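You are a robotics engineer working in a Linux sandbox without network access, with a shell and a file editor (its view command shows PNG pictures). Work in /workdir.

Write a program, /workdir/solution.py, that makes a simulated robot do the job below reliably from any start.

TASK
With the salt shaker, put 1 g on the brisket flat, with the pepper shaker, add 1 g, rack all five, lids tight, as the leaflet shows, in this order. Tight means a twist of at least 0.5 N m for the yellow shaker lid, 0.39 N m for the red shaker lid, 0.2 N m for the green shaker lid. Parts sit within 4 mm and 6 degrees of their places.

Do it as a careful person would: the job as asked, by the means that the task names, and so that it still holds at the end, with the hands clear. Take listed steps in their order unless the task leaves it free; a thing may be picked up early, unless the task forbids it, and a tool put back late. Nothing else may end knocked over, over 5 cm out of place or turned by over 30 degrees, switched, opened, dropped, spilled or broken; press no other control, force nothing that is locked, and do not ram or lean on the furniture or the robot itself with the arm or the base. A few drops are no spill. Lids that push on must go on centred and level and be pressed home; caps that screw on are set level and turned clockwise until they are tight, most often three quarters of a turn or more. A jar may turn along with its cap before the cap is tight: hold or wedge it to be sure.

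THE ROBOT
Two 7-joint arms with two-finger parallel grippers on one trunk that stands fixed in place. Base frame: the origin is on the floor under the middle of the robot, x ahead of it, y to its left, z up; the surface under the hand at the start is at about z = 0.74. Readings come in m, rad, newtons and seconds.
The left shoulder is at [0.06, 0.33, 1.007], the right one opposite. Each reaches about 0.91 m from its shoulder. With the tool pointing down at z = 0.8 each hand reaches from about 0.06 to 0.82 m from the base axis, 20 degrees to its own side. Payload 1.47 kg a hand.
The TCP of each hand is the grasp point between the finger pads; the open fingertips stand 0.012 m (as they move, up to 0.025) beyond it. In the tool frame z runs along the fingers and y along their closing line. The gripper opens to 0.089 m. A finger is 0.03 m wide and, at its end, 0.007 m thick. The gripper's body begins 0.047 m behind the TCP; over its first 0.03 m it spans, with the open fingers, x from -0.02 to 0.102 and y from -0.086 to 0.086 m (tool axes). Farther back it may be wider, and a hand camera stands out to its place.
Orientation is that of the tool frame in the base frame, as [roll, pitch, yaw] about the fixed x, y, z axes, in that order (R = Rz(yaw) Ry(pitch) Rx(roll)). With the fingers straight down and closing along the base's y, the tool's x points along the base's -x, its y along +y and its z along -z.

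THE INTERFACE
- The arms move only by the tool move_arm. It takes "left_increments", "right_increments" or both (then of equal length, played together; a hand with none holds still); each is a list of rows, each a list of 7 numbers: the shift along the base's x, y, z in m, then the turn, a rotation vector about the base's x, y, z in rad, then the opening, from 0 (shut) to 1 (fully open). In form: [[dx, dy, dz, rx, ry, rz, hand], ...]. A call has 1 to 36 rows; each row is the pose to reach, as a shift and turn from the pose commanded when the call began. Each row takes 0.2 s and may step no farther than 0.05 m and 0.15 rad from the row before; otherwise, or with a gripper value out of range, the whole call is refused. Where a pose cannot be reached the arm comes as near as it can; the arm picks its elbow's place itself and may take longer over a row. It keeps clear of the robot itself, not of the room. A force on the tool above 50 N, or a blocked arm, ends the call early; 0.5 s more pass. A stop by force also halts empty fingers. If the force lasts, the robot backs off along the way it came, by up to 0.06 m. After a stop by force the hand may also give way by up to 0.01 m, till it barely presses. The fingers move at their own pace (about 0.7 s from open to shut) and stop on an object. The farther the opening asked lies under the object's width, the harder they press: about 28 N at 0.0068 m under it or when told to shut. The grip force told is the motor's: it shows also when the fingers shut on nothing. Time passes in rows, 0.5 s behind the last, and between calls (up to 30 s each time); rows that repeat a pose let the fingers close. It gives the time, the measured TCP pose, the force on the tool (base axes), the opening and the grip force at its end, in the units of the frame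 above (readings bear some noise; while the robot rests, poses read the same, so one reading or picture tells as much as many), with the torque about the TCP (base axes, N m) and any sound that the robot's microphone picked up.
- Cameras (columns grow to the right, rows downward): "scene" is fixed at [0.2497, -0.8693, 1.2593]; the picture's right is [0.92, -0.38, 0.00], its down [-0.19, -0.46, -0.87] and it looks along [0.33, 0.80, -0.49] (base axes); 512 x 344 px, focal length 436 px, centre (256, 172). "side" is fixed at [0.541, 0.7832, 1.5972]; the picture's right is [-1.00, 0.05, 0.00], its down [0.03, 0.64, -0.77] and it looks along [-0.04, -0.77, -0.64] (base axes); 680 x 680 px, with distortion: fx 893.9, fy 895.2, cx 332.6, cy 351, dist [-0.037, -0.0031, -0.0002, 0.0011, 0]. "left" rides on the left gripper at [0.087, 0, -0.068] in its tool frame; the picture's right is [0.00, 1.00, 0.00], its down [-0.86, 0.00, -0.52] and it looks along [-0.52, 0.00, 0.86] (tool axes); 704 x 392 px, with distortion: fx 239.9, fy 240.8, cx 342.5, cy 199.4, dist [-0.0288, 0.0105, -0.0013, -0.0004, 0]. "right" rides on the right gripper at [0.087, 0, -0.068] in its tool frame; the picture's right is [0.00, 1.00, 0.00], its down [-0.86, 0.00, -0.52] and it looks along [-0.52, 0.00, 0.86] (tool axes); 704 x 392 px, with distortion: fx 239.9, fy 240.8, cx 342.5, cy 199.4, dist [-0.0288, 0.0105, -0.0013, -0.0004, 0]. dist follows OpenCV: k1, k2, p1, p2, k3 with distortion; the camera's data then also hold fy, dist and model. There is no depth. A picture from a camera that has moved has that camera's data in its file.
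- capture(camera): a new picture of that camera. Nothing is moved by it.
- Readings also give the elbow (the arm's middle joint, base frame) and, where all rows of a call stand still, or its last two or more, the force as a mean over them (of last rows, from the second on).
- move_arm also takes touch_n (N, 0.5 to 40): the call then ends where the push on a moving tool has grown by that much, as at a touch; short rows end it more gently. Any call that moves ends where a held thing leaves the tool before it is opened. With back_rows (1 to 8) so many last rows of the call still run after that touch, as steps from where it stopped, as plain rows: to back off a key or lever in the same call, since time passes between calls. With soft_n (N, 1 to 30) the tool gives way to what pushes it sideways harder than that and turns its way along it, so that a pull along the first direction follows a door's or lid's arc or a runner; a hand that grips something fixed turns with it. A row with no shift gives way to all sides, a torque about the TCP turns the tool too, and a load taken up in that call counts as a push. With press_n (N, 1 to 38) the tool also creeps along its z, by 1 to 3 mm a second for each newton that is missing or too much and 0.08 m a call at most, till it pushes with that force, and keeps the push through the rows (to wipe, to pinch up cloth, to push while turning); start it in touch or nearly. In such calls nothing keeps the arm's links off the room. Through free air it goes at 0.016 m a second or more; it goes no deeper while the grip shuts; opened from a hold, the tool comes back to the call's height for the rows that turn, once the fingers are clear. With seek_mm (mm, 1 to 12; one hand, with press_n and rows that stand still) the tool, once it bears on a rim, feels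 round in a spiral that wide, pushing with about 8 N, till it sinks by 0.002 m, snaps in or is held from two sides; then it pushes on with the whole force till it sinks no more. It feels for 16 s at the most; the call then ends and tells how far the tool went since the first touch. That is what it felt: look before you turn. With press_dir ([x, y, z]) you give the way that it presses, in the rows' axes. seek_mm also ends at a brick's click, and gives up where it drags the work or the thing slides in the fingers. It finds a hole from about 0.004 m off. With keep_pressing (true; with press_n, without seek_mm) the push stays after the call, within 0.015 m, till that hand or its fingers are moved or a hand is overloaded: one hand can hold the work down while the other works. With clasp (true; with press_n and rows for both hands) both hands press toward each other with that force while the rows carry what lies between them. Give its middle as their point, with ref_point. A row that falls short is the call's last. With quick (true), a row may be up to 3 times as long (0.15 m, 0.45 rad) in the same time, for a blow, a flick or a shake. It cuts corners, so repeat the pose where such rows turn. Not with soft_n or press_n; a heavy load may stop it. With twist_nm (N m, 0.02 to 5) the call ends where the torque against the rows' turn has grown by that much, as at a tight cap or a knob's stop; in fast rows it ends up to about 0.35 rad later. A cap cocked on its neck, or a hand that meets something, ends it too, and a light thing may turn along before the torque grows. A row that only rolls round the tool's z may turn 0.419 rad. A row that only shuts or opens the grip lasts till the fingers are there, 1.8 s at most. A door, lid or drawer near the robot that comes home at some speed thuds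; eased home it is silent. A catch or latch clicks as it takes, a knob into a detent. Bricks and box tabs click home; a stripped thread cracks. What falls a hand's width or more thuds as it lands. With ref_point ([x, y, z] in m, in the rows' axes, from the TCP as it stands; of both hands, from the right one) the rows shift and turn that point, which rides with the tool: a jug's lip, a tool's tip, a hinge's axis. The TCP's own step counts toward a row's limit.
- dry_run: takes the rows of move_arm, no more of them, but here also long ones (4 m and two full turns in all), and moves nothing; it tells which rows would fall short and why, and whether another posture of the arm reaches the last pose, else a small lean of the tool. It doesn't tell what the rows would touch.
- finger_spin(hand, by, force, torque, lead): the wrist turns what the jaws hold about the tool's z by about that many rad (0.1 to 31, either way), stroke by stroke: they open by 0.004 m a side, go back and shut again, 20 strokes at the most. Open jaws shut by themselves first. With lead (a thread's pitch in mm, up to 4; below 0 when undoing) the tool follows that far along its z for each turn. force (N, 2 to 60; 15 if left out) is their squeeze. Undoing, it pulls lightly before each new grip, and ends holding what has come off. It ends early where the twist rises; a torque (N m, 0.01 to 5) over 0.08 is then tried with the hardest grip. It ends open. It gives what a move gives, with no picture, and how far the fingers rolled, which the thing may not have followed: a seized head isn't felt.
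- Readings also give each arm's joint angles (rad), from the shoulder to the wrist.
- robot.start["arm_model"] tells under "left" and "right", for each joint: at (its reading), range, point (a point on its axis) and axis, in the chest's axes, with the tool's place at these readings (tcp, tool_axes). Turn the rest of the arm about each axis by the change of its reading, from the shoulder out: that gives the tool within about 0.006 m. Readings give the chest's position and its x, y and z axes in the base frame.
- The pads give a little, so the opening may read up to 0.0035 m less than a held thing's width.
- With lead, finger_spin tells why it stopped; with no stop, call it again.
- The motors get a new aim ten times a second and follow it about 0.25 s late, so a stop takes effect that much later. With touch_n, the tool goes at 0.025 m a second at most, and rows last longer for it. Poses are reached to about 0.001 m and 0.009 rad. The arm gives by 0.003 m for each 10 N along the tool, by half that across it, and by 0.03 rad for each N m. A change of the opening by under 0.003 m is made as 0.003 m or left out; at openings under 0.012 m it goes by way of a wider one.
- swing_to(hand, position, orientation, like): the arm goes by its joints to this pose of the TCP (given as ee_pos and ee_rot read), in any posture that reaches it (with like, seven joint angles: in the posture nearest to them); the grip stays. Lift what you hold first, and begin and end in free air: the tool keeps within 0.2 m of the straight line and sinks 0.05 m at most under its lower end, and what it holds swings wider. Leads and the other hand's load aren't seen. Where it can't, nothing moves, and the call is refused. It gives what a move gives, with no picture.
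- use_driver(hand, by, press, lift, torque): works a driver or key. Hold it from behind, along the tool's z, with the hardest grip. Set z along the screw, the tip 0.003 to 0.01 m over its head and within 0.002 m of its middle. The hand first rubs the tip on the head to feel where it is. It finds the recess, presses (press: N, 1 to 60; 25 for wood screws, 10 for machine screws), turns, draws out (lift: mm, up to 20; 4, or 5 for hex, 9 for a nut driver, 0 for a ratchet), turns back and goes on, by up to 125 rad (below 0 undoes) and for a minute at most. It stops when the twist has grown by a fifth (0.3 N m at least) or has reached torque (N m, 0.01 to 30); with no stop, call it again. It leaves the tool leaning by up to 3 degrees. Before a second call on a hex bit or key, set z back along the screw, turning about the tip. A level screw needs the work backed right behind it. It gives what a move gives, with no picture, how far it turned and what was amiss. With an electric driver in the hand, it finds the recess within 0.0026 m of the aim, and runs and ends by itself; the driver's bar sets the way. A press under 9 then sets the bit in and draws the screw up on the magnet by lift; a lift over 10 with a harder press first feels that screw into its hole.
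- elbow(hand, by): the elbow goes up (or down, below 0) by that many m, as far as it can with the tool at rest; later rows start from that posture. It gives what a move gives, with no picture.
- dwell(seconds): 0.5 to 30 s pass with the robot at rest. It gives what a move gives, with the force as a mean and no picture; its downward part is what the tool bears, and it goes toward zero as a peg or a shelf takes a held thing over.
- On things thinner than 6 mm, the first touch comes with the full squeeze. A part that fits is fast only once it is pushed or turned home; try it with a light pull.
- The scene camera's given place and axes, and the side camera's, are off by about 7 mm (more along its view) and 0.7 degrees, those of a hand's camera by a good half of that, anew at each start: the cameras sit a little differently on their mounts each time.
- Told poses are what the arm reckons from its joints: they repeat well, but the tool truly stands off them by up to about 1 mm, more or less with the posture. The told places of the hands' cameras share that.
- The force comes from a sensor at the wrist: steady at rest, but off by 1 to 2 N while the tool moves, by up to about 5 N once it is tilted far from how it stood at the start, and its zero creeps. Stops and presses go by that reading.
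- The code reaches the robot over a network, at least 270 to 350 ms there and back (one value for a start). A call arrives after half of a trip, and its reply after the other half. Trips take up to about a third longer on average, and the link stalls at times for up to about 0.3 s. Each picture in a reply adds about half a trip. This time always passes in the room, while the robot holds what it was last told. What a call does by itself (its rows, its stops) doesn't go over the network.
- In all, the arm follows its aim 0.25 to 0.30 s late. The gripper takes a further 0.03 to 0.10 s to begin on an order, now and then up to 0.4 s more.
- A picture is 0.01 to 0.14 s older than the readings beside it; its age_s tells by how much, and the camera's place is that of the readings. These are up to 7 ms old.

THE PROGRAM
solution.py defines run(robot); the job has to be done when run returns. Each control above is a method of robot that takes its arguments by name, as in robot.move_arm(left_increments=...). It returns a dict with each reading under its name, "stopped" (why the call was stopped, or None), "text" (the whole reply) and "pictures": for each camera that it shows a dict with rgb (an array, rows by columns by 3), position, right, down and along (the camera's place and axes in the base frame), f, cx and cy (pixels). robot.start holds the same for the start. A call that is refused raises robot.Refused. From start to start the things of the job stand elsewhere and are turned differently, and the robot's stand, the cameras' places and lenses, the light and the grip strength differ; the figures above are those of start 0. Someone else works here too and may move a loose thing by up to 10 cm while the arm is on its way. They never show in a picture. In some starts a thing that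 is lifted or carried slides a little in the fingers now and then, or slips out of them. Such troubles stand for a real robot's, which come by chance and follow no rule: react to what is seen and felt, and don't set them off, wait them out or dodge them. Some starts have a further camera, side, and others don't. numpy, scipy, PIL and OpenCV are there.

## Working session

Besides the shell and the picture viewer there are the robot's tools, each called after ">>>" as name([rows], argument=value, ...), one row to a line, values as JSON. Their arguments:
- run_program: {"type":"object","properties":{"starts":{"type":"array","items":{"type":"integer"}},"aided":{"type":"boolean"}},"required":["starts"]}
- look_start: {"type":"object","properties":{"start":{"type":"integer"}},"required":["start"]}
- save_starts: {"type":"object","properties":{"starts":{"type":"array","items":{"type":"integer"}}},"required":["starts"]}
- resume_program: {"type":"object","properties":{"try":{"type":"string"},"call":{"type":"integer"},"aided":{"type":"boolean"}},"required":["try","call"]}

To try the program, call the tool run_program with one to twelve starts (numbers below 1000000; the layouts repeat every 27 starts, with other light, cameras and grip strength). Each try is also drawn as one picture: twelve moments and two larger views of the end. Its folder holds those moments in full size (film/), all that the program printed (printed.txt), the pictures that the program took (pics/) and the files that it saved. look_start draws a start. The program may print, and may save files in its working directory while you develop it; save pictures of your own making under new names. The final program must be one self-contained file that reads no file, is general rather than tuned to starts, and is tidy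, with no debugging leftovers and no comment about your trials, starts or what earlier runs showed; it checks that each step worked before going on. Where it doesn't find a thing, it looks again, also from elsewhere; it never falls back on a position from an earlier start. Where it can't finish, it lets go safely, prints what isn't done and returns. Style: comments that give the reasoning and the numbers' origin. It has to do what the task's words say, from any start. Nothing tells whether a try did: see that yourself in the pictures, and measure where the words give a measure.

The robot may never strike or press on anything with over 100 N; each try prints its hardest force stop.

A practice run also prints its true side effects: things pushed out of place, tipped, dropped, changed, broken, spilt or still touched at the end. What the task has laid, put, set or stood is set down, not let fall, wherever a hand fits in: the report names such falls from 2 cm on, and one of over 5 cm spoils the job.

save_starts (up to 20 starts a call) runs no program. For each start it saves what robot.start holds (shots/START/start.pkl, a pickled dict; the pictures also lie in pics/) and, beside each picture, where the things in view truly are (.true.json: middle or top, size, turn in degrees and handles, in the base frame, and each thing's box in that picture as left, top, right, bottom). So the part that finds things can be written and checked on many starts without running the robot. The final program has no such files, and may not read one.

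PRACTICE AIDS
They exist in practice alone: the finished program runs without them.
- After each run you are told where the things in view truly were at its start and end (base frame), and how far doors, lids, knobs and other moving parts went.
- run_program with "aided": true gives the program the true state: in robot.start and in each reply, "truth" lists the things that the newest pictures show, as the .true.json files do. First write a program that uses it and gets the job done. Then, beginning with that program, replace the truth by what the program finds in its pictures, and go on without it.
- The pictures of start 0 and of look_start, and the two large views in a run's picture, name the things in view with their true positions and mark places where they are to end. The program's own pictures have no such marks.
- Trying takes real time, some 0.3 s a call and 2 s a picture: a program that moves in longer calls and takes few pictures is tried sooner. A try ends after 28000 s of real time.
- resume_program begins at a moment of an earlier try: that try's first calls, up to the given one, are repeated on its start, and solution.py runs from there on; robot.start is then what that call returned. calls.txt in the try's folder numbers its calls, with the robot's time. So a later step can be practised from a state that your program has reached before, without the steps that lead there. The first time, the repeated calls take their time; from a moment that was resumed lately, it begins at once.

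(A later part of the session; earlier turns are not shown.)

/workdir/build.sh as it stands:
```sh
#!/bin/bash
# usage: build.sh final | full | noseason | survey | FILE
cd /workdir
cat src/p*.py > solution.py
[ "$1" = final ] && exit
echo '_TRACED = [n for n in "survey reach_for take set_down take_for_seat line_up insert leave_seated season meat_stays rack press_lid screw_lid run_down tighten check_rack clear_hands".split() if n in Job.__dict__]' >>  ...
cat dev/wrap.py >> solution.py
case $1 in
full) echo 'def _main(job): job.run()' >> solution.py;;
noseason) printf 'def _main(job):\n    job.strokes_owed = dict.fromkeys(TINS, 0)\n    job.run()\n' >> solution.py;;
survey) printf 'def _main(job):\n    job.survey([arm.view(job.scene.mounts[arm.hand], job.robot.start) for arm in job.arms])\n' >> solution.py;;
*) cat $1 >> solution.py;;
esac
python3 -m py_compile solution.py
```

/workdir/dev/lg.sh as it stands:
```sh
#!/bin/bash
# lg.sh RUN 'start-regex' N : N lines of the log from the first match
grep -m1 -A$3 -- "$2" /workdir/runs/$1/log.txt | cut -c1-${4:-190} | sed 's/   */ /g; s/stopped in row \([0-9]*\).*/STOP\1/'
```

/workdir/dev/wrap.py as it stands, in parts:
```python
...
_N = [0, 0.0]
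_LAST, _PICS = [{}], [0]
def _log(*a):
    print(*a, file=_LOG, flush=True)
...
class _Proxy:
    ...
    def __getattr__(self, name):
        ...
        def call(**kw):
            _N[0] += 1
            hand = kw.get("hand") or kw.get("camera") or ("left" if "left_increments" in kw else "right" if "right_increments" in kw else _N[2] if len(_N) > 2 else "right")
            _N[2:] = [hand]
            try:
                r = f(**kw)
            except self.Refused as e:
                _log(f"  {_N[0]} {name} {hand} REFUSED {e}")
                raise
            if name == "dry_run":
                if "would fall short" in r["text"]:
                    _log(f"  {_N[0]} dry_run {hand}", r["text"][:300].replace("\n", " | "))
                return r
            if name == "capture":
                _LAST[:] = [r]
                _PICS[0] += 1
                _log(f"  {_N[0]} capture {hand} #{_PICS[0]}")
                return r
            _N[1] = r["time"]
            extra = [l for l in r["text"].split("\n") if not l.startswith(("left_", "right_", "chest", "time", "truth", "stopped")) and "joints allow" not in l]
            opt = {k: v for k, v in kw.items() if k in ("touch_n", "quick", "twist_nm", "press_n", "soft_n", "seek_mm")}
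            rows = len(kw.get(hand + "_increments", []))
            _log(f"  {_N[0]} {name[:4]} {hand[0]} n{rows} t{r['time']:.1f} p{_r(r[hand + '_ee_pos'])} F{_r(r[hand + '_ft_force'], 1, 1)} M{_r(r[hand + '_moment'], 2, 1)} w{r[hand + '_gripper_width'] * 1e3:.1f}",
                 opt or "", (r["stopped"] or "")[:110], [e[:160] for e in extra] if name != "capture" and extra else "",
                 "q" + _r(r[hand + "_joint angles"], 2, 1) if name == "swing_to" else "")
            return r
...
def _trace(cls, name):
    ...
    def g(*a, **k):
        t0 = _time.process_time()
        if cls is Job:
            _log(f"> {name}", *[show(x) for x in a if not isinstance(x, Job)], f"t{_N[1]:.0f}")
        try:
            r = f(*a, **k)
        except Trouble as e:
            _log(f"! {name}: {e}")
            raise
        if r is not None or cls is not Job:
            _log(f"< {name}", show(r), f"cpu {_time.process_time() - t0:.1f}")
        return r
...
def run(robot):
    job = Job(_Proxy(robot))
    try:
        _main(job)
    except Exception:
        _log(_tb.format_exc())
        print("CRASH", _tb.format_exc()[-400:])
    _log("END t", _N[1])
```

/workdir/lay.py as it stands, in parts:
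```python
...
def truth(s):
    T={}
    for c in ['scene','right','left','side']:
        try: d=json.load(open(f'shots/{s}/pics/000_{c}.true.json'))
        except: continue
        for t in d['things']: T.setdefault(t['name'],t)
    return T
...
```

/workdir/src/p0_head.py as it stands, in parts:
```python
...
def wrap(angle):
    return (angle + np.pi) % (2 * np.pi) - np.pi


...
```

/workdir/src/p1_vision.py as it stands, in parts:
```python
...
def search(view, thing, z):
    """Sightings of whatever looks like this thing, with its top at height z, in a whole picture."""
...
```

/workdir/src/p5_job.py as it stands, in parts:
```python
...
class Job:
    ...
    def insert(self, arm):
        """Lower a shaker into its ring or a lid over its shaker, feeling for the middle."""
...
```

```bash
cd /workdir; python3 - <<'E'
p='dev/wrap.py'; s=open(p).read()
s=s.replace('''            _N[0] += 1
''','''            _N[0] += 1
            if _N[1] > 1500 or max([_SAID.count(m) for m in _SAID], default=0) > 1:
                raise KeyboardInterrupt
''').replace('''_LAST, _PICS =''','''_SAID = []
_print = print
def print(*a, **k):
    if "file" not in k:
        _SAID.append(a[0]); _log("PRINT", *a)
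    _print(*a, **k)
_LAST, _PICS =''').replace('''    except Exception:
''','''    except KeyboardInterrupt:
        print("ABORTED")
    except Exception:
''').replace("_tb.format_exc()[-400:]","_tb.format_exc()[-150:]")
s=s.replace('''            _log(f"! {name}: {e}")
''','''            if not hasattr(e, "logged"):
                e.logged = _log(f"! {name}: {e}")
''').replace("opt or \"\", (r[\"stopped\"] or \"\")[:110]","opt or \"\", (r[\"stopped\"] or \"\")[:200]")
open(p,'w').write(s)
E
./build.sh full
```

```text
(no output)
```

>>> run_program(starts=[28,30,31,33,34,35,37,38,39,41,42,47], aided=true)

```text
start 28: the program ran to its end; ended at 1157 s after 571 calls; force stops 0; side effects: none; picture: runs/023_start28/film.png
truly, at the start (base frame, m): salt shaker middle [0.543, -0.158, 0.787], turned 168.0 degrees; brisket flat middle [0.605, -0.318, 0.761]; pepper shaker middle [0.402, -0.156, 0.787], turned 89.0 degrees; spice caddy middle [0.675, -0.067, 0.757], turned -94.0 degrees; garlic shaker middle [0.5, 0.176, 0.79], turned -160.0 degrees; paprika shaker middle [0.525, -0.044, 0.79], turned -61.0 degrees; thyme shaker middle [0.851, 0.168, 0.79], turned -93.0 degrees; white shaker lid middle [0.486, 0.087, 0.748], turned -80.0 degrees; black shaker lid middle [0.601, 0.132, 0.748], turned -101.0 degrees; yellow shaker lid middle [0.731, 0.208, 0.748], turned -84.0 degrees; red shaker lid middle [0.695, 0.127, 0.748], turned -104.0 degrees; green shaker lid middle [0.792, 0.135, 0.748], turned -87.0 degrees; small sheet pan middle [0.613, -0.316, 0.749], turned -88.0 degrees; skewer pan middle [0.613, 0.63, 0.752], turned -90.0 degrees; skewer crown middle [0.615, 0.43, 0.757], turned -90.0 degrees; zucchini slice middle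 [0.598, 0.78, 0.76], turned 7.0 degrees
truly, at the end (base frame, m): salt shaker middle [0.641, -0.024, 0.799], turned -167.0 degrees; brisket flat middle [0.605, -0.318, 0.761]; pepper shaker middle [0.634, -0.105, 0.799], turned 67.0 degrees; spice caddy middle [0.673, -0.067, 0.757], turned -95.0 degrees; garlic shaker middle [0.715, 0.004, 0.802], turned 1.0 degrees; paprika shaker middle [0.709, -0.069, 0.802], turned 97.0 degrees; thyme shaker middle [0.703, -0.143, 0.802], turned 47.0 degrees; white shaker lid middle [0.486, 0.087, 0.748], turned -80.0 degrees; black shaker lid middle [0.634, -0.105, 0.842], turned -119.0 degrees; yellow shaker lid middle [0.715, 0.004, 0.847], turned -58.0 degrees; red shaker lid middle [0.709, -0.069, 0.847], turned -84.0 degrees; green shaker lid middle [0.703, -0.143, 0.847], turned -3.0 degrees; charcoal basket middle [0.432, -0.605, 0.77], turned 0.0 degrees; charcoal briquette middle [0.398, -0.737, 0.754], turned -87.0 degrees; charcoal briquette middle [0.471, -0.737, 0.754], turned -92.0 degrees; smoker lid middle [0.61, -0.662, 0.792], turned -90.0 degrees
Trouble: the black lid does not show at its seat
Trouble: not found standing upright: pepper shaker, salt shaker, black lid
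Stopped, not found standing upright: pepper shaker, salt shaker, black lid.  Not done: press on the black lid, press on the white lid, the last check.

start 30: the program ran to its end; ended at 1161 s after 606 calls; force stops 0; side effects: none; picture: runs/023_start30/film.png
truly, at the start (base frame, m): salt shaker middle [0.449, 0.012, 0.787], turned 1.0 degrees; brisket flat middle [0.62, -0.307, 0.761]; pepper shaker middle [0.428, -0.185, 0.787], turned -95.0 degrees; spice caddy middle [0.655, -0.045, 0.757], turned -74.0 degrees; garlic shaker middle [0.607, 0.332, 0.79], turned 116.0 degrees; paprika shaker middle [0.38, 0.081, 0.79], turned -81.0 degrees; thyme shaker middle [0.815, 0.251, 0.79], turned 119.0 degrees; white shaker lid middle [0.476, 0.207, 0.748], turned -67.0 degrees; black shaker lid middle [0.561, 0.135, 0.748], turned -96.0 degrees; yellow shaker lid middle [0.732, 0.211, 0.748], turned -104.0 degrees; red shaker lid middle [0.637, 0.167, 0.748], turned -99.0 degrees; green shaker lid middle [0.762, 0.134, 0.748], turned -93.0 degrees; small sheet pan middle [0.628, -0.306, 0.749], turned -91.0 degrees; leaflet middle [0.896, -0.1, 0.873], turned -90.0 degrees; skewer crown middle [0.615, 0.43, 0.757], turned -90.0 degrees; steel skewer middle [0.715, 0.356, 0.818], turned -90.0 degrees
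truly, at the end (base frame, m): salt shaker middle [0.608, -0.017, 0.799], turned 53.0 degrees; brisket flat middle [0.62, -0.307, 0.761]; pepper shaker middle [0.63, -0.094, 0.799], turned -84.0 degrees; spice caddy middle [0.653, -0.046, 0.757], turned -74.0 degrees; garlic shaker middle [0.667, 0.037, 0.802], turned -72.0 degrees; paprika shaker middle [0.688, -0.034, 0.802], turned 84.0 degrees; thyme shaker middle [0.708, -0.106, 0.802], turned -104.0 degrees; white shaker lid middle [0.608, -0.017, 0.842], turned -68.0 degrees; black shaker lid middle [0.63, -0.094, 0.842], turned -81.0 degrees; yellow shaker lid middle [0.667, 0.037, 0.847], turned -34.0 degrees; red shaker lid middle [0.688, -0.034, 0.847], turned -72.0 degrees; green shaker lid middle [0.708, -0.106, 0.847], turned -15.0 degrees; charcoal basket middle [0.432, -0.605, 0.77], turned 0.0 degrees; charcoal briquette middle [0.398, -0.737, 0.754], turned -87.0 degrees; charcoal briquette middle [0.471, -0.737, 0.754], turned -92.0 degrees; smoker lid middle [0.61, -0.662, 0.792], turned -90.0 degrees
Trouble: not seen in the rack: black lid
Trouble: not found standing upright: black lid
Stopped, not found standing upright: black lid.  Not done: the last check.

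start 31: the program ran to its end; ended at 1135 s after 587 calls; force stops 0; side effects: none; picture: runs/023_start31/film.png
truly, at the start (base frame, m): salt shaker middle [0.53, -0.112, 0.787], turned 166.0 degrees; brisket flat middle [0.606, -0.377, 0.761]; pepper shaker middle [0.417, -0.281, 0.787], turned 172.0 degrees; spice caddy middle [0.693, -0.08, 0.757], turned -95.0 degrees; garlic shaker middle [0.444, 0.12, 0.79], turned -32.0 degrees; paprika shaker middle [0.83, 0.187, 0.79], turned 24.0 degrees; thyme shaker middle [0.518, 0.243, 0.79], turned -160.0 degrees; white shaker lid middle [0.536, 0.006, 0.748], turned -104.0 degrees; black shaker lid middle [0.539, 0.089, 0.748], turned -93.0 degrees; yellow shaker lid middle [0.743, 0.151, 0.748], turned -100.0 degrees; red shaker lid middle [0.667, 0.148, 0.748], turned -79.0 degrees; green shaker lid middle [0.759, 0.079, 0.748], turned -89.0 degrees; small sheet pan middle [0.613, -0.375, 0.749], turned -91.0 degrees; skewer crown middle [0.615, 0.38, 0.757], turned -90.0 degrees; steel skewer middle [0.715, 0.306, 0.818], turned -90.0 degrees; charcoal basket middle [0.432, -0.655, 0.77], turned 0.0 degrees
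truly, at the end (base frame, m): salt shaker middle [0.661, -0.038, 0.799], turned 106.0 degrees; brisket flat middle [0.606, -0.377, 0.761]; pepper shaker middle [0.655, -0.117, 0.799], turned 169.0 degrees; spice caddy middle [0.693, -0.08, 0.757], turned -95.0 degrees; garlic shaker middle [0.736, -0.009, 0.802], turned 128.0 degrees; paprika shaker middle [0.73, -0.083, 0.802], turned 131.0 degrees; thyme shaker middle [0.723, -0.155, 0.802], turned -32.0 degrees; white shaker lid middle [0.536, 0.006, 0.748], turned -104.0 degrees; black shaker lid middle [0.655, -0.117, 0.842], turned -129.0 degrees; yellow shaker lid middle [0.736, -0.009, 0.847], turned -83.0 degrees; red shaker lid middle [0.73, -0.083, 0.847], turned -7.0 degrees; green shaker lid middle [0.723, -0.155, 0.847], turned 6.0 degrees; charcoal basket middle [0.432, -0.655, 0.77], turned 0.0 degrees; charcoal briquette middle [0.398, -0.787, 0.754], turned -87.0 degrees; smoker lid middle [0.61, -0.712, 0.792], turned -90.0 degrees; skewer pan middle [0.613, 0.58, 0.752], turned -90.0 degrees
Trouble: the black lid does not show at its seat
Trouble: not found standing upright: pepper shaker, salt shaker, black lid
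Stopped, not found standing upright: pepper shaker, salt shaker, black lid.  Not done: press on the black lid, press on the white lid, the last check.

start 33: the program ran to its end; ended at 1093 s after 541 calls; force stops 0; side effects: none; picture: runs/023_start33/film.png
truly, at the start (base frame, m): salt shaker middle [0.443, 0.097, 0.787], turned 11.0 degrees; brisket flat middle [0.61, -0.404, 0.761]; pepper shaker middle [0.413, -0.215, 0.787], turned -124.0 degrees; spice caddy middle [0.689, -0.152, 0.757], turned -94.0 degrees; garlic shaker middle [0.499, -0.045, 0.79], turned 8.0 degrees; paprika shaker middle [0.63, 0.237, 0.79], turned -16.0 degrees; thyme shaker middle [0.519, -0.19, 0.79], turned 160.0 degrees; white shaker lid middle [0.492, 0.034, 0.748], turned -76.0 degrees; black shaker lid middle [0.579, 0.089, 0.748], turned -106.0 degrees; yellow shaker lid middle [0.755, 0.106, 0.748], turned -91.0 degrees; red shaker lid middle [0.673, 0.154, 0.748], turned -72.0 degrees; green shaker lid middle [0.686, 0.028, 0.748], turned -74.0 degrees; small sheet pan middle [0.617, -0.402, 0.749], turned -84.0 degrees
truly, at the end (base frame, m): salt shaker middle [0.655, -0.11, 0.799], turned 39.0 degrees; brisket flat middle [0.61, -0.404, 0.761]; pepper shaker middle [0.648, -0.189, 0.799], turned -145.0 degrees; spice caddy middle [0.687, -0.153, 0.757], turned -95.0 degrees; garlic shaker middle [0.73, -0.082, 0.802], turned 157.0 degrees; paprika shaker middle [0.723, -0.155, 0.802], turned 152.0 degrees; thyme shaker middle [0.717, -0.229, 0.802], turned -61.0 degrees; white shaker lid middle [0.492, 0.034, 0.748], turned -76.0 degrees; black shaker lid middle [0.648, -0.189, 0.842], turned -92.0 degrees; yellow shaker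 lid middle [0.73, -0.082, 0.847], turned -89.0 degrees; red shaker lid middle [0.723, -0.155, 0.847], turned 4.0 degrees; green shaker lid middle [0.717, -0.229, 0.847], turned -22.0 degrees; charcoal basket middle [0.432, -0.705, 0.77], turned 0.0 degrees; zucchini slice middle [0.598, 0.68, 0.76], turned 7.0 degrees; skewer pan middle [0.613, 0.53, 0.752], turned -90.0 degrees; charcoal briquette middle [0.398, -0.837, 0.754], turned -87.0 degrees
Trouble: the black lid does not show at its seat
Trouble: not found standing upright: pepper shaker, salt shaker, black lid
Stopped, not found standing upright: pepper shaker, salt shaker, black lid.  Not done: press on the black lid, press on the white lid, the last check.

start 34: the program ran to its end; ended at 1103 s after 569 calls; force stops 0; side effects: none; picture: runs/023_start34/film.png
truly, at the start (base frame, m): salt shaker middle [0.455, -0.312, 0.787], turned 156.0 degrees; brisket flat middle [0.631, -0.501, 0.761]; pepper shaker middle [0.375, -0.176, 0.787], turned -2.0 degrees; spice caddy middle [0.677, -0.227, 0.757], turned -91.0 degrees; garlic shaker middle [0.746, 0.137, 0.79], turned -106.0 degrees; paprika shaker middle [0.47, -0.085, 0.79], turned 107.0 degrees; thyme shaker middle [0.548, -0.098, 0.79], turned -53.0 degrees; white shaker lid middle [0.486, 0.008, 0.748], turned -79.0 degrees; black shaker lid middle [0.567, 0.013, 0.748], turned -105.0 degrees; yellow shaker lid middle [0.773, 0.061, 0.748], turned -75.0 degrees; red shaker lid middle [0.701, 0.028, 0.748], turned -97.0 degrees; green shaker lid middle [0.77, -0.022, 0.748], turned -90.0 degrees; zucchini slice middle [0.598, 0.63, 0.76], turned 7.0 degrees; skewer pan middle [0.613, 0.48, 0.752], turned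 -90.0 degrees; small sheet pan middle [0.639, -0.5, 0.749], turned -88.0 degrees; white prep board middle [0.635, 0.705, 0.744], turned -90.0 degrees
truly, at the end (base frame, m): salt shaker middle [0.64, -0.186, 0.799], turned 93.0 degrees; brisket flat middle [0.631, -0.501, 0.761]; pepper shaker middle [0.637, -0.266, 0.799], turned -23.0 degrees; spice caddy middle [0.674, -0.227, 0.757], turned -92.0 degrees; garlic shaker middle [0.712, -0.153, 0.802], turned 65.0 degrees; paprika shaker middle [0.71, -0.228, 0.802], turned -83.0 degrees; thyme shaker middle [0.707, -0.301, 0.802], turned 88.0 degrees; white shaker lid middle [0.64, -0.186, 0.842], turned -119.0 degrees; black shaker lid middle [0.637, -0.266, 0.842], turned -133.0 degrees; yellow shaker lid middle [0.712, -0.153, 0.847], turned -12.0 degrees; red shaker lid middle [0.71, -0.228, 0.847], turned -4.0 degrees; green shaker lid middle [0.707, -0.301, 0.847], turned -31.0 degrees; charcoal basket middle [0.432, -0.755, 0.77], turned 0.0 degrees; skewer pan middle [0.613, 0.48, 0.752], turned -90.0 degrees; small sheet pan middle [0.639, -0.5, 0.749], turned -88.0 degrees; white prep board middle [0.635, 0.705, 0.744], turned -90.0 degrees
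Trouble: not seen in the rack: black lid
Trouble: not found standing upright: black lid
Stopped, not found standing upright: black lid.  Not done: the last check.

start 35: the program ran to its end; ended at 243 s after 127 calls; force stops 0; side effects: none; picture: runs/023_start35/film.png
truly, at the start (base frame, m): salt shaker middle [0.381, -0.12, 0.787], turned 97.0 degrees; brisket flat middle [0.565, -0.401, 0.761]; pepper shaker middle [0.519, -0.205, 0.787], turned 149.0 degrees; spice caddy middle [0.694, -0.108, 0.757], turned -96.0 degrees; garlic shaker middle [0.465, 0.055, 0.79], turned -155.0 degrees; paprika shaker middle [0.579, 0.26, 0.79], turned -59.0 degrees; thyme shaker middle [0.819, 0.166, 0.79], turned 174.0 degrees; white shaker lid middle [0.548, 0.058, 0.748], turned -113.0 degrees; black shaker lid middle [0.562, 0.16, 0.748], turned -90.0 degrees; yellow shaker lid middle [0.71, 0.234, 0.748], turned -69.0 degrees; red shaker lid middle [0.657, 0.145, 0.748], turned -113.0 degrees; green shaker lid middle [0.753, 0.081, 0.748], turned -84.0 degrees; small sheet pan middle [0.572, -0.4, 0.749], turned -93.0 degrees; zucchini slice middle [0.599, 0.73, 0.76], turned 7.0 degrees; skewer pan middle [0.613, 0.58, 0.752], turned -90.0 degrees; white prep board middle [0.635, 0.805, 0.744], turned -90.0 degrees
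truly, at the end (base frame, m): salt shaker middle [0.46, -0.092, 0.765], turned 109.0 degrees; brisket flat middle [0.565, -0.401, 0.761]; pepper shaker middle [0.519, -0.205, 0.787], turned 149.0 degrees; spice caddy middle [0.694, -0.108, 0.757], turned -96.0 degrees; garlic shaker middle [0.465, 0.055, 0.79], turned -155.0 degrees; paprika shaker middle [0.579, 0.26, 0.79], turned -59.0 degrees; thyme shaker middle [0.819, 0.166, 0.79], turned 174.0 degrees; white shaker lid middle [0.548, 0.058, 0.748], turned -113.0 degrees; black shaker lid middle [0.562, 0.16, 0.748], turned -90.0 degrees; yellow shaker lid middle [0.71, 0.234, 0.748], turned -69.0 degrees; red shaker lid middle [0.657, 0.145, 0.748], turned -113.0 degrees; green shaker lid middle [0.753, 0.081, 0.748], turned -84.0 degrees; charcoal basket middle [0.432, -0.655, 0.77], turned 0.0 degrees; charcoal briquette middle [0.398, -0.787, 0.754], turned -87.0 degrees; charcoal briquette middle [0.471, -0.787, 0.754], turned -92.0 degrees; smoker lid middle [0.61, -0.712, 0.792], turned -90.0 degrees
Trouble: the salt shaker slipped out of the fingers
Trouble: not found standing upright: salt shaker
Stopped, not found standing upright: salt shaker.  Not done: salt on the brisket, pepper on the brisket, rack the thyme, rack the paprika, rack the garlic, screw on the green lid, screw on the red lid, screw on the yellow lid, rack the pepper, rack the salt, press on the black lid, press on the white lid, the last check.

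start 37: the program ran to its end; ended at 1077 s after 541 calls; force stops 0; side effects: none; picture: runs/023_start37/film.png
truly, at the start (base frame, m): salt shaker middle [0.403, -0.052, 0.787], turned 45.0 degrees; brisket flat middle [0.553, -0.413, 0.761]; pepper shaker middle [0.549, -0.208, 0.787], turned 2.0 degrees; spice caddy middle [0.687, -0.153, 0.757], turned -96.0 degrees; garlic shaker middle [0.416, -0.161, 0.79], turned 92.0 degrees; paprika shaker middle [0.693, 0.182, 0.79], turned -92.0 degrees; thyme shaker middle [0.483, 0.147, 0.79], turned -136.0 degrees; white shaker lid middle [0.496, -0.018, 0.748], turned -108.0 degrees; black shaker lid middle [0.574, 0.122, 0.748], turned -75.0 degrees; yellow shaker lid middle [0.69, 0.026, 0.748], turned -102.0 degrees; red shaker lid middle [0.694, 0.115, 0.748], turned -75.0 degrees; green shaker lid middle [0.773, 0.05, 0.748], turned -88.0 degrees; small sheet pan middle [0.56, -0.41, 0.749], turned -80.0 degrees; skewer crown middle [0.615, 0.33, 0.757], turned -90.0 degrees; steel skewer middle [0.715, 0.256, 0.818], turned -90.0 degrees; steel skewer middle [0.715, 0.318, 0.818], turned -90.0 degrees
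truly, at the end (base frame, m): salt shaker middle [0.655, -0.109, 0.799], turned 56.0 degrees; brisket flat middle [0.553, -0.413, 0.761]; pepper shaker middle [0.646, -0.189, 0.799], turned 1.0 degrees; spice caddy middle [0.686, -0.153, 0.757], turned -97.0 degrees; garlic shaker middle [0.732, -0.084, 0.802], turned -124.0 degrees; paprika shaker middle [0.721, -0.158, 0.802], turned 115.0 degrees; thyme shaker middle [0.713, -0.231, 0.802], turned -26.0 degrees; white shaker lid middle [0.496, -0.018, 0.748], turned -108.0 degrees; black shaker lid middle [0.646, -0.189, 0.842], turned -65.0 degrees; yellow shaker lid middle [0.732, -0.084, 0.847], turned -45.0 degrees; red shaker lid middle [0.721, -0.158, 0.847], turned 10.0 degrees; green shaker lid middle [0.713, -0.231, 0.847], turned -2.0 degrees; charcoal basket middle [0.432, -0.705, 0.77], turned 0.0 degrees; small sheet pan middle [0.56, -0.41, 0.749], turned -80.0 degrees; zucchini slice middle [0.598, 0.68, 0.76], turned 7.0 degrees; skewer pan middle [0.613, 0.53, 0.752], turned -90.0 degrees
Trouble: the black lid does not show at its seat
Trouble: not found standing upright: pepper shaker, salt shaker, black lid
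Stopped, not found standing upright: pepper shaker, salt shaker, black lid.  Not done: press on the black lid, press on the white lid, the last check.

start 38: the program ran to its end; ended at 1166 s after 585 calls; force stops 0; side effects: none; picture: runs/023_start38/film.png
truly, at the start (base frame, m): salt shaker middle [0.57, 0.002, 0.787], turned -180.0 degrees; brisket flat middle [0.599, -0.448, 0.761]; pepper shaker middle [0.435, -0.268, 0.787], turned -83.0 degrees; spice caddy middle [0.693, -0.145, 0.757], turned -87.0 degrees; garlic shaker middle [0.543, -0.085, 0.79], turned 92.0 degrees; paprika shaker middle [0.638, 0.22, 0.79], turned 159.0 degrees; thyme shaker middle [0.849, 0.077, 0.79], turned -65.0 degrees; white shaker lid middle [0.657, 0.023, 0.748], turned -91.0 degrees; black shaker lid middle [0.57, 0.117, 0.748], turned -91.0 degrees; yellow shaker lid middle [0.74, 0.13, 0.748], turned -91.0 degrees; red shaker lid middle [0.657, 0.136, 0.748], turned -83.0 degrees; green shaker lid middle [0.758, 0.034, 0.748], turned -92.0 degrees; skewer crown middle [0.615, 0.33, 0.757], turned -90.0 degrees; steel skewer middle [0.715, 0.256, 0.818], turned -90.0 degrees; small sheet pan middle [0.606, -0.446, 0.749], turned -84.0 degrees; steel skewer middle [0.715, 0.318, 0.818], turned -90.0 degrees
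truly, at the end (base frame, m): salt shaker middle [0.654, -0.107, 0.799], turned 122.0 degrees; brisket flat middle [0.599, -0.448, 0.761]; pepper shaker middle [0.659, -0.186, 0.799], turned -79.0 degrees; spice caddy middle [0.692, -0.145, 0.757], turned -87.0 degrees; garlic shaker middle [0.726, -0.069, 0.802], turned -71.0 degrees; paprika shaker middle [0.727, -0.143, 0.802], turned -18.0 degrees; thyme shaker middle [0.732, -0.216, 0.802], turned 99.0 degrees; white shaker lid middle [0.654, -0.107, 0.842], turned -101.0 degrees; black shaker lid middle [0.658, -0.186, 0.842], turned -133.0 degrees; yellow shaker lid middle [0.726, -0.069, 0.847], turned -44.0 degrees; red shaker lid middle [0.727, -0.143, 0.847], turned 12.0 degrees; green shaker lid middle [0.732, -0.216, 0.847], turned -41.0 degrees; charcoal basket middle [0.432, -0.705, 0.77], turned 0.0 degrees; skewer pan middle [0.613, 0.53, 0.752], turned -90.0 degrees; small sheet pan middle [0.606, -0.446, 0.749], turned -84.0 degrees; smoker lid middle [0.61, -0.762, 0.792], turned -90.0 degrees
Trouble: not seen in the rack: black lid
Trouble: not found standing upright: black lid
Stopped, not found standing upright: black lid.  Not done: the last check.

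start 39: the program ran to its end; ended at 1067 s after 515 calls; force stops 0; side effects: none; picture: runs/023_start39/film.png
truly, at the start (base frame, m): salt shaker middle [0.498, -0.201, 0.787], turned -72.0 degrees; brisket flat middle [0.626, -0.362, 0.761]; pepper shaker middle [0.413, 0.007, 0.787], turned -80.0 degrees; spice caddy middle [0.682, -0.057, 0.757], turned -95.0 degrees; garlic shaker middle [0.376, -0.217, 0.79], turned 135.0 degrees; paprika shaker middle [0.815, 0.271, 0.79], turned 70.0 degrees; thyme shaker middle [0.591, 0.329, 0.79], turned -7.0 degrees; white shaker lid middle [0.548, 0.086, 0.748], turned -101.0 degrees; black shaker lid middle [0.562, 0.186, 0.748], turned -92.0 degrees; yellow shaker lid middle [0.65, 0.132, 0.748], turned -86.0 degrees; red shaker lid middle [0.716, 0.215, 0.748], turned -97.0 degrees; green shaker lid middle [0.827, 0.161, 0.748], turned -97.0 degrees; skewer crown middle [0.616, 0.43, 0.757], turned -90.0 degrees; steel skewer middle [0.715, 0.356, 0.818], turned -90.0 degrees; steel skewer middle [0.715, 0.418, 0.818], turned -90.0 degrees; steel skewer middle [0.715, 0.48, 0.818], turned -90.0 degrees
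truly, at the end (base frame, m): salt shaker middle [0.649, -0.014, 0.799], turned -67.0 degrees; brisket flat middle [0.626, -0.362, 0.761]; pepper shaker middle [0.643, -0.093, 0.799], turned -113.0 degrees; spice caddy middle [0.682, -0.056, 0.757], turned -95.0 degrees; garlic shaker middle [0.725, 0.014, 0.802], turned -79.0 degrees; paprika shaker middle [0.719, -0.059, 0.802], turned 150.0 degrees; thyme shaker middle [0.711, -0.133, 0.802], turned 122.0 degrees; white shaker lid middle [0.548, 0.086, 0.748], turned -101.0 degrees; black shaker lid middle [0.643, -0.093, 0.842], turned -97.0 degrees; yellow shaker lid middle [0.725, 0.014, 0.847], turned -22.0 degrees; red shaker lid middle [0.719, -0.059, 0.847], turned -48.0 degrees; green shaker lid middle [0.711, -0.133, 0.847], turned -23.0 degrees; charcoal basket middle [0.432, -0.605, 0.77], turned 0.0 degrees; charcoal briquette middle [0.398, -0.737, 0.754], turned -87.0 degrees; charcoal briquette middle [0.471, -0.737, 0.754], turned -92.0 degrees; smoker lid middle [0.61, -0.662, 0.792], turned -90.0 degrees
Trouble: the black lid does not show at its seat
Trouble: not found standing upright: pepper shaker, salt shaker, black lid
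Stopped, not found standing upright: pepper shaker, salt shaker, black lid.  Not done: press on the black lid, press on the white lid, the last check.

start 41: the program ran to its end; ended at 1100 s after 572 calls; force stops 0; side effects: none; picture: runs/023_start41/film.png
truly, at the start (base frame, m): salt shaker middle [0.421, -0.143, 0.787], turned -10.0 degrees; brisket flat middle [0.559, -0.391, 0.761]; pepper shaker middle [0.397, 0.08, 0.787], turned -67.0 degrees; spice caddy middle [0.605, -0.118, 0.757], turned 121.0 degrees; garlic shaker middle [0.47, 0.219, 0.79], turned -156.0 degrees; paprika shaker middle [0.644, 0.069, 0.79], turned -101.0 degrees; thyme shaker middle [0.812, 0.164, 0.79], turned 158.0 degrees; white shaker lid middle [0.536, 0.065, 0.748], turned -96.0 degrees; black shaker lid middle [0.574, 0.169, 0.748], turned -102.0 degrees; yellow shaker lid middle [0.74, 0.189, 0.748], turned -95.0 degrees; red shaker lid middle [0.649, 0.175, 0.748], turned -96.0 degrees; green shaker lid middle [0.757, 0.091, 0.748], turned -93.0 degrees; skewer crown middle [0.615, 0.38, 0.757], turned -90.0 degrees; steel skewer middle [0.715, 0.306, 0.818], turned -90.0 degrees; small sheet pan middle [0.566, -0.389, 0.749], turned -85.0 degrees; steel skewer middle [0.715, 0.368, 0.818], turned -90.0 degrees
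truly, at the end (base frame, m): salt shaker middle [0.657, -0.133, 0.799], turned -27.0 degrees; brisket flat middle [0.559, -0.391, 0.761]; pepper shaker middle [0.616, -0.065, 0.799], turned -93.0 degrees; spice caddy middle [0.606, -0.118, 0.757], turned 121.0 degrees; garlic shaker middle [0.613, -0.201, 0.802], turned -81.0 degrees; paprika shaker middle [0.575, -0.137, 0.802], turned 35.0 degrees; thyme shaker middle [0.536, -0.072, 0.802], turned -45.0 degrees; white shaker lid middle [0.536, 0.065, 0.748], turned -96.0 degrees; black shaker lid middle [0.616, -0.065, 0.842], turned -115.0 degrees; yellow shaker lid middle [0.613, -0.201, 0.847], turned -91.0 degrees; red shaker lid middle [0.575, -0.137, 0.847], turned -54.0 degrees; green shaker lid middle [0.536, -0.072, 0.847], turned -47.0 degrees; charcoal basket middle [0.432, -0.655, 0.77], turned 0.0 degrees; charcoal briquette middle [0.398, -0.787, 0.754], turned -87.0 degrees; charcoal briquette middle [0.471, -0.787, 0.754], turned -92.0 degrees; smoker lid middle [0.61, -0.712, 0.792], turned -90.0 degrees
Trouble: the black lid does not show at its seat
Trouble: not found standing upright: pepper shaker, salt shaker, black lid
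Stopped, not found standing upright: pepper shaker, salt shaker, black lid.  Not done: press on the black lid, press on the white lid, the last check.

start 42: the program ran to its end; ended at 1038 s after 529 calls; force stops 0; side effects: none; picture: runs/023_start42/film.png
truly, at the start (base frame, m): salt shaker middle [0.547, -0.069, 0.787], turned -73.0 degrees; brisket flat middle [0.539, -0.317, 0.761]; pepper shaker middle [0.516, -0.153, 0.787], turned -90.0 degrees; spice caddy middle [0.67, -0.052, 0.757], turned -90.0 degrees; garlic shaker middle [0.435, 0.031, 0.79], turned 33.0 degrees; paprika shaker middle [0.638, 0.121, 0.79], turned -69.0 degrees; thyme shaker middle [0.847, 0.238, 0.79], turned -87.0 degrees; white shaker lid middle [0.53, 0.125, 0.748], turned -90.0 degrees; black shaker lid middle [0.574, 0.197, 0.748], turned -90.0 degrees; yellow shaker lid middle [0.742, 0.216, 0.748], turned -98.0 degrees; red shaker lid middle [0.652, 0.229, 0.748], turned -113.0 degrees; green shaker lid middle [0.759, 0.141, 0.748], turned -105.0 degrees; small sheet pan middle [0.546, -0.315, 0.749], turned -89.0 degrees; skewer crown middle [0.615, 0.43, 0.757], turned -90.0 degrees
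truly, at the end (base frame, m): salt shaker middle [0.634, -0.012, 0.799], turned -71.0 degrees; brisket flat middle [0.539, -0.317, 0.761]; pepper shaker middle [0.634, -0.092, 0.799], turned -103.0 degrees; spice caddy middle [0.669, -0.052, 0.757], turned -90.0 degrees; garlic shaker middle [0.706, 0.023, 0.802], turned -173.0 degrees; paprika shaker middle [0.706, -0.052, 0.802], turned 97.0 degrees; thyme shaker middle [0.706, -0.126, 0.802], turned 40.0 degrees; white shaker lid middle [0.53, 0.125, 0.748], turned -90.0 degrees; black shaker lid middle [0.634, -0.092, 0.842], turned -152.0 degrees; yellow shaker lid middle [0.706, 0.023, 0.847], turned -82.0 degrees; red shaker lid middle [0.706, -0.052, 0.847], turned -98.0 degrees; green shaker lid middle [0.706, -0.126, 0.847], turned -45.0 degrees; charcoal basket middle [0.432, -0.605, 0.77], turned 0.0 degrees; charcoal briquette middle [0.398, -0.737, 0.754], turned -87.0 degrees; charcoal briquette middle [0.471, -0.737, 0.754], turned -92.0 degrees; smoker lid middle [0.61, -0.662, 0.792], turned -90.0 degrees
Trouble: the black lid does not show at its seat
Trouble: not found standing upright: pepper shaker, salt shaker, black lid
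Stopped, not found standing upright: pepper shaker, salt shaker, black lid.  Not done: press on the black lid, press on the white lid, the last check.

start 47: the program ran to its end; ended at 305 s after 153 calls; force stops 0; side effects: se pepper is still touched; picture: runs/023_start47/film.png
truly, at the start (base frame, m): salt shaker middle [0.451, -0.144, 0.787], turned 172.0 degrees; brisket flat middle [0.59, -0.454, 0.761]; pepper shaker middle [0.539, -0.191, 0.787], turned -179.0 degrees; spice caddy middle [0.685, -0.144, 0.757], turned -79.0 degrees; garlic shaker middle [0.445, -0.279, 0.79], turned 165.0 degrees; paprika shaker middle [0.482, 0.042, 0.79], turned -93.0 degrees; thyme shaker middle [0.787, 0.181, 0.79], turned -136.0 degrees; white shaker lid middle [0.508, -0.047, 0.748], turned -124.0 degrees; black shaker lid middle [0.579, 0.137, 0.748], turned -90.0 degrees; yellow shaker lid middle [0.743, 0.106, 0.748], turned -91.0 degrees; red shaker lid middle [0.663, 0.094, 0.748], turned -72.0 degrees; green shaker lid middle [0.758, 0.029, 0.748], turned -98.0 degrees; zucchini slice middle [0.598, 0.68, 0.76], turned 7.0 degrees; small sheet pan middle [0.598, -0.452, 0.749], turned -90.0 degrees; skewer pan middle [0.613, 0.53, 0.752], turned -90.0 degrees; white prep board middle [0.635, 0.755, 0.744], turned -90.0 degrees
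truly, at the end (base frame, m): salt shaker middle [0.451, -0.144, 0.787], turned 172.0 degrees; brisket flat middle [0.59, -0.454, 0.761]; pepper shaker middle [0.546, -0.224, 0.958], turned 177.0 degrees; spice caddy middle [0.685, -0.144, 0.757], turned -79.0 degrees; garlic shaker middle [0.445, -0.279, 0.79], turned 165.0 degrees; paprika shaker middle [0.482, 0.042, 0.79], turned -93.0 degrees; thyme shaker middle [0.787, 0.181, 0.79], turned -136.0 degrees; white shaker lid middle [0.508, -0.047, 0.748], turned -124.0 degrees; black shaker lid middle [0.579, 0.137, 0.748], turned -90.0 degrees; yellow shaker lid middle [0.743, 0.106, 0.748], turned -91.0 degrees; red shaker lid middle [0.663, 0.094, 0.748], turned -72.0 degrees; green shaker lid middle [0.758, 0.029, 0.748], turned -98.0 degrees; small sheet pan middle [0.598, -0.452, 0.749], turned -90.0 degrees; leaflet middle [0.896, -0.2, 0.873], turned -90.0 degrees; skewer pan middle [0.613, 0.53, 0.752], turned -90.0 degrees
Trouble: the brisket is out of reach
Trouble: the brisket is out of reach
ABORTED
```

```bash
cd /workdir; dev/lg.sh 023_start35 '^> season white' 32 230; echo; grep -h "MOVED" runs/023_*/log.txt | cut -c1-200 | head; grep -H "dgrasp" runs/023_*/log.txt | python3 -c "
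import sys,re,ast
for l in sys.stdin:
    d=ast.literal_eval(re.search(r'dgrasp(\[.*?\])',l)[1]); m=re.search(r'load (\S+?)(\[.*?\])(tilt\d+)?',l)
    e=ast.literal_eval(m[2]) if m else [0]
    if max(map(abs,d))>2.5 or max(map(abs,e))>3 or (m and m[3] and int(m[3][4:])>2): print(l[9:16],l.split('| load')[1].strip())
"
```

```text
> season white t60
< side_hold Hold(right lean 65 az -42 ret 0.0 cost 0.60) cpu 0.2
> take salt shaker _ t60
> reach_for salt shaker _ t60
< side_hold Hold(right lean 65 az -42 ret 0.0 cost 0.60) cpu 0.2
 36 swin r n0 t79.1 p[375.7,-115.8,965.2] F[-0.1,0.0,0.1] M[-0.01,0.0,0.01] w88.7 q[0.93,-0.06,0.23,2.4,-1.03,1.47,2.38]
 37 move r n2 t80.4 p[375.2,-117.4,964.7] F[-0.2,0.2,0.3] M[0.0,0.01,0.0] w88.7 
 38 capture right #12
 look gr.l[-1,-1,1] re.l[-1,-1,1] gr.r[-0,-1,0] re.r[-0,-0,0] ye.r[-1,0,-0] bl.r[-1,0,0] wh.r[-0,0,0] bl.s[-1,-0,0] wh.s[-1,-0,1] cpu 0.1
 39 move r n4 t82.8 p[375.7,-116.8,851.5] F[-0.1,0.3,0.4] M[0.01,0.03,-0.02] w64.0 
 40 capture right #13
 look wh.l[-0,-0,1] bl.r[-2,0,0] wh.r[-0,-0,0] bl.s[-0,-1,0] wh.s[-1,-1,1] cpu 0.1
 41 move r n13 t86.9 p[376.1,-117.0,793.0] F[-0.1,0.3,0.2] M[-0.01,0.0,-0.01] w64.0 {'touch_n': 4} 
< reach_for Hold(right lean 65 az -42 ret 0.0 cost 0.60) cpu 0.5
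 42 move r n1 t88.7 p[376.0,-116.9,793.2] F[-0.1,0.4,0.4] M[0.0,0.02,-0.02] w49.3 
 43 move r n7 t90.7 p[376.2,-116.0,965.0] F[0.1,0.3,0.0] M[-0.03,-0.01,-0.03] w28.0 STOP7
! take: the salt shaker slipped out of the fingers
PRINT Trouble: the salt shaker slipped out of the fingers
> clear_hands t91
 44 move r n1 t92.3 p[376.5,-116.1,965.2] F[0.0,0.5,0.0] M[-0.05,-0.01,-0.04] w40.0 
> survey t92
 45 move r n2 t93.6 p[376.0,-116.4,1000.2] F[-0.3,0.0,0.2] M[0.0,-0.02,0.03] w40.0 
 46 swin r n0 t97.5 p[359.3,-550.2,1060.4] F[-0.3,-0.2,0.0] M[0.01,-0.07,0.0] w40.0 q[-0.61,-0.36,-0.02,2.14,-0.01,1.37,-0.13]
 47 move r n2 t98.8 p[360.4,-550.4,1059.4] F[-0.6,0.0,0.1] M[-0.02,-0.1,0.0] w40.0 
 48 swin l n0 t100.9 p[500.0,299.5,1019.6] F[-2.1,-1.8,1.0] M[0.22,-0.2,0.14] w88.7 q[0.07,-0.47,0.01,2.55,-0.08,0.53,0.14]
 49 move l n2 t102.2 p[499.9,300.0,1019.5] F[-1.7,-1.9,1.0] M[0.24,-0.16,0.15] w88.7 
 50 capture left #14
 51 swin l n0 t104.7 p[680.1,199.6,1000.0] F[-1.9,-1.8,1.3] M[0.25,-0.16,0.17] w88.7 q[0.16,0.2,0.06,1.92,-0.07,0.49,0.08]
 52 move l n2 t106.0 p[679.9,199.6,999.9] F[-1.9,-1.9,1.0] M[0.26,-0.19,0.17] w88.7 
 53 capture left #15
 54 swin l n0 t109.0 p[520.7,50.0,999.7] F[-1.6,-1.6,0.8] M[0.25,-0.16,0.17] w88.7 q[0.55,-0.1,-0.0,2.28,-0.04,0.43,0.05]
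 55 move l n2 t111.1 p[520.0,50.7,999.8] F[-1.8,-1.5,1.0] M[0.25,-0.19,0.17] w88.7 
 56 capture left #16

start28 bl.s[-1,0,0] dgrasp[-5.0,0.0,5.0] cpu 0.2
start30 re.l[-2,0,-4] dgrasp[-3.0,0.7,3.0] cpu 0.2
start30 re.l[-1,1,-4] dgrasp[-0.1,-0.5,-0.0] cpu 0.2
start30 re.l[-2,2,-4] dgrasp[0.2,-0.0,0.1] cpu 0.2
start30 wh.l[1,-1,-5] dgrasp[0.0,0.0,0.0] cpu 0.1
start34 re.s[-1,0,5] dgrasp[0.0,0.0,0.0] cpu 0.2
start39 wh.s[0,-2,6]tilt6 dgrasp[0.0,0.0,0.0] cpu 0.1
start39 re.l[-2,-0,-3] dgrasp[-2.9,0.8,3.3] cpu 0.2
start39 re.l[-2,-0,-4]tilt1 dgrasp[-0.3,-0.5,-0.2] cpu 0.2
start39 re.l[-2,-0,-4] dgrasp[0.1,0.3,0.0] cpu 0.1
start41 ye.s[3,-2,3] dgrasp[4.4,0.2,-2.5] cpu 0.3
```

View /workdir/runs/023_start35/film.png

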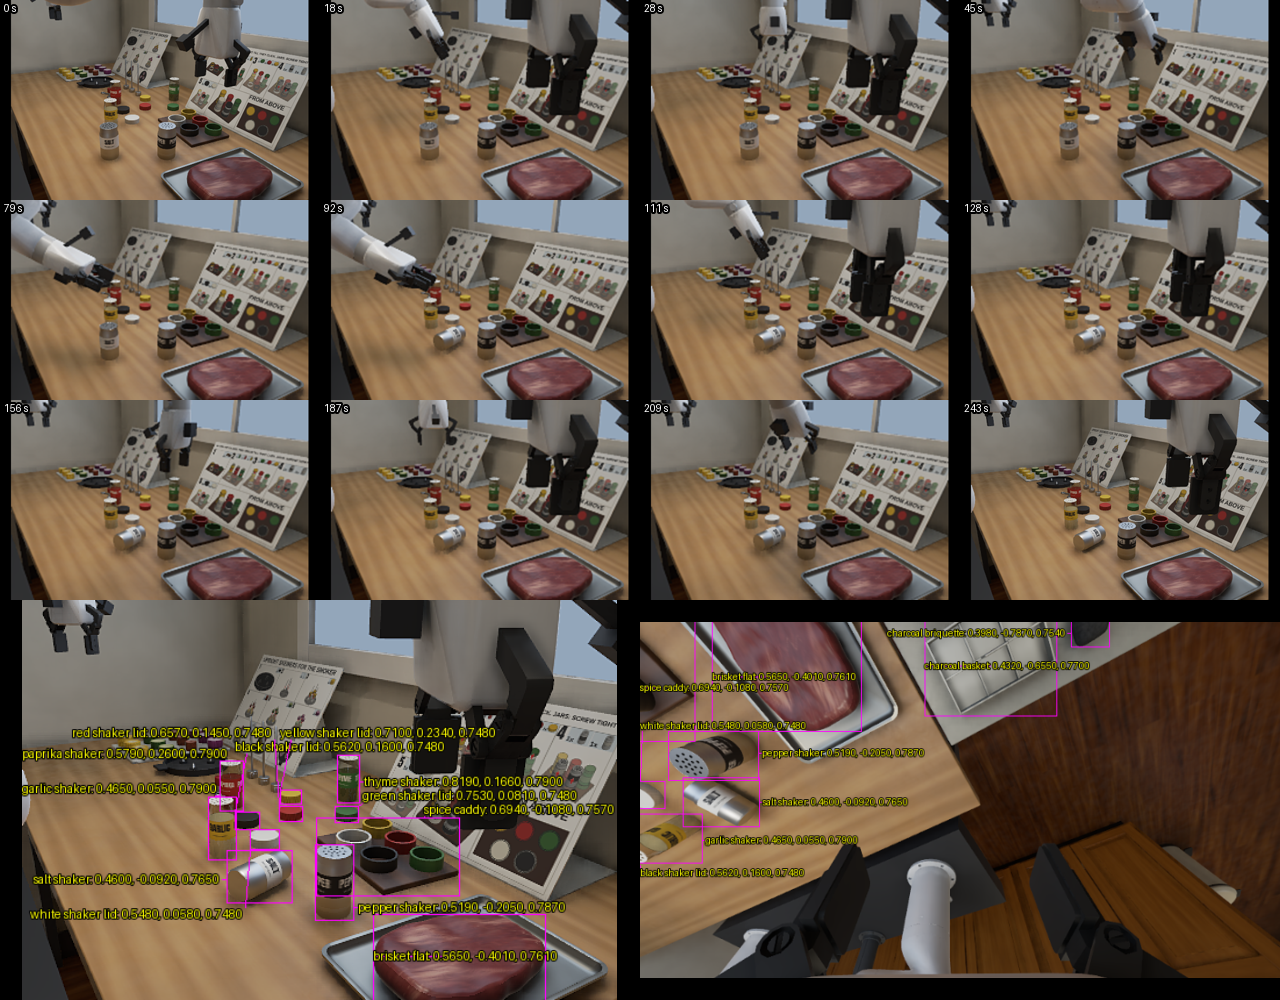

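```bash
cd /workdir; grep -m1 STOP -h <(dev/lg.sh 023_start35 ' 43 move' 0 400) >/dev/null; grep ' 43 move' runs/023_start35/log.txt | cut -c80-; cat > dev/stat.py <<'E'
import sys,re,ast,glob,json,numpy as np
sys.path.insert(0,'/workdir'); from lay import truth
for d in sorted(glob.glob(f'/workdir/runs/{sys.argv[1]}_start*'),key=lambda d:int(d.split('start')[1])):
    s=int(d.split('start')[1]); L=open(d+'/log.txt').read().split('\n'); T=truth(s%27); out=[]
    ti=[l for l in L if 'take_in' in l]
    if ti:
        P=ast.literal_eval(re.search(r'(\{.*?\})',ti[0])[1])
        for n,v in P.items():
            c=T[n.replace(' lid',' shaker lid')]['centre']; e=np.hypot(*(np.array(ast.literal_eval(v)[:2])-np.array(c[:2])*1e3))
            if e>4: out.append(f'{n} off {e:.0f}')
    tq=[l.split()[2] for l in L if l.startswith('< tighten')]
    ins=[];cur=None
    for l in L:
        if l.startswith('< line_up'): cur=0
        elif cur is not None and 'touch_n' in l: cur+=1
        elif cur is not None and l.startswith(('< insert','! ')): ins.append(cur); cur=None
    push=[re.search(r'F\[.*?,.*?,(.*?)\]',l)[1] for l in L if 'snap' in l]
    snd=[l.split()[0]+':'+re.search(r'heard: ([^\']*)',l)[1] for l in L if 'heard' in l and 'snap' not in l]
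    print(s,'surveys',len(ti),'tq',tq,'ins',''.join(map(str,ins)),'snapF',push,snd,out,'moved',sum('MOVED' in l for l in L),'shift',sum(l.startswith('> set_down') for l in L)-2,'dry',sum('dry_run' in l for l in L))
E
python3 dev/stat.py 023; dev/lg.sh 023_start47 '^> season black' 30 200 | grep -E "dry|Hold|^!|swin"
```

```text
w28.0  stopped in row 7 (right hand): the held thing left the tool; the commanded pose is now the measured one  
28 surveys 5 tq ['0.318', '0.625', '0.652'] ins 111231511 snapF ['12.1'] [] [] moved 0 shift 1 dry 0
30 surveys 3 tq ['0.263', '0.579', '0.599'] ins 1111362221 snapF ['12.2', '12.3'] [] [] moved 0 shift 1 dry 0
31 surveys 5 tq ['0.260', '0.554', '0.614'] ins 121431117 snapF ['13.0'] [] [] moved 0 shift 0 dry 2
33 surveys 5 tq ['0.552', '0.507', '0.622'] ins 111111211 snapF ['11.5'] [] [] moved 0 shift 0 dry 0
34 surveys 3 tq ['0.283', '0.513', '0.793'] ins 1114111111 snapF ['15.1', '12.8'] [] [] moved 0 shift 1 dry 0
35 surveys 3 tq [] ins  snapF [] [] [] moved 0 shift -2 dry 0
37 surveys 5 tq ['0.372', '0.509', '0.628'] ins 111711211 snapF ['11.9'] [] [] moved 0 shift 0 dry 1
38 surveys 3 tq ['0.267', '0.486', '0.669'] ins 1211211231 snapF ['13.6', '13.1'] [] [] moved 0 shift 1 dry 0
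39 surveys 5 tq ['0.259', '0.505', '0.627'] ins 111121111 snapF ['12.9'] [] [] moved 0 shift 0 dry 3
41 surveys 5 tq ['0.293', '0.512', '0.615'] ins 111821221 snapF ['11.6'] [] ['garlic shaker off 5'] moved 0 shift 0 dry 0
42 surveys 5 tq ['0.362', '0.504', '0.596'] ins 121111111 snapF ['11.6'] [] [] moved 0 shift 0 dry 1
47 surveys 2 tq [] ins  snapF [] [] [] moved 0 shift 2 dry 4
< side_hold Hold(right lean 55 az -108 ret 0.0 cost 1.48) cpu 0.4
< side_hold Hold(right lean 55 az -111 ret 0.0 cost 1.16) cpu 0.3
< side_hold Hold(right lean 65 az -99 ret 0.0 cost 1.33) cpu 0.2
< side_hold Hold(right lean 65 az -84 ret 0.0 cost 1.30) cpu 0.2
< side_hold Hold(right lean 55 az -96 ret 0.0 cost 1.29) cpu 0.3
< side_hold Hold(right lean 65 az -113 ret 0.0 cost 2.84) cpu 0.2
< side_hold Hold(right lean 65 az -20 ret 0.0 cost 0.48) cpu 0.2
< side_hold Hold(right lean 65 az -22 ret 0.0 cost 0.48) cpu 0.2
< side_hold Hold(right lean 65 az -101 ret 0.0 cost 0.96) cpu 0.2
< side_hold Hold(right lean 65 az -116 ret 0.0 cost 1.95) cpu 0.3
< side_hold Hold(right lean 65 az -87 ret 0.0 cost 1.16) cpu 0.2
< side_hold Hold(right lean 55 az -87 ret 0.0 cost 1.04) cpu 0.3
```

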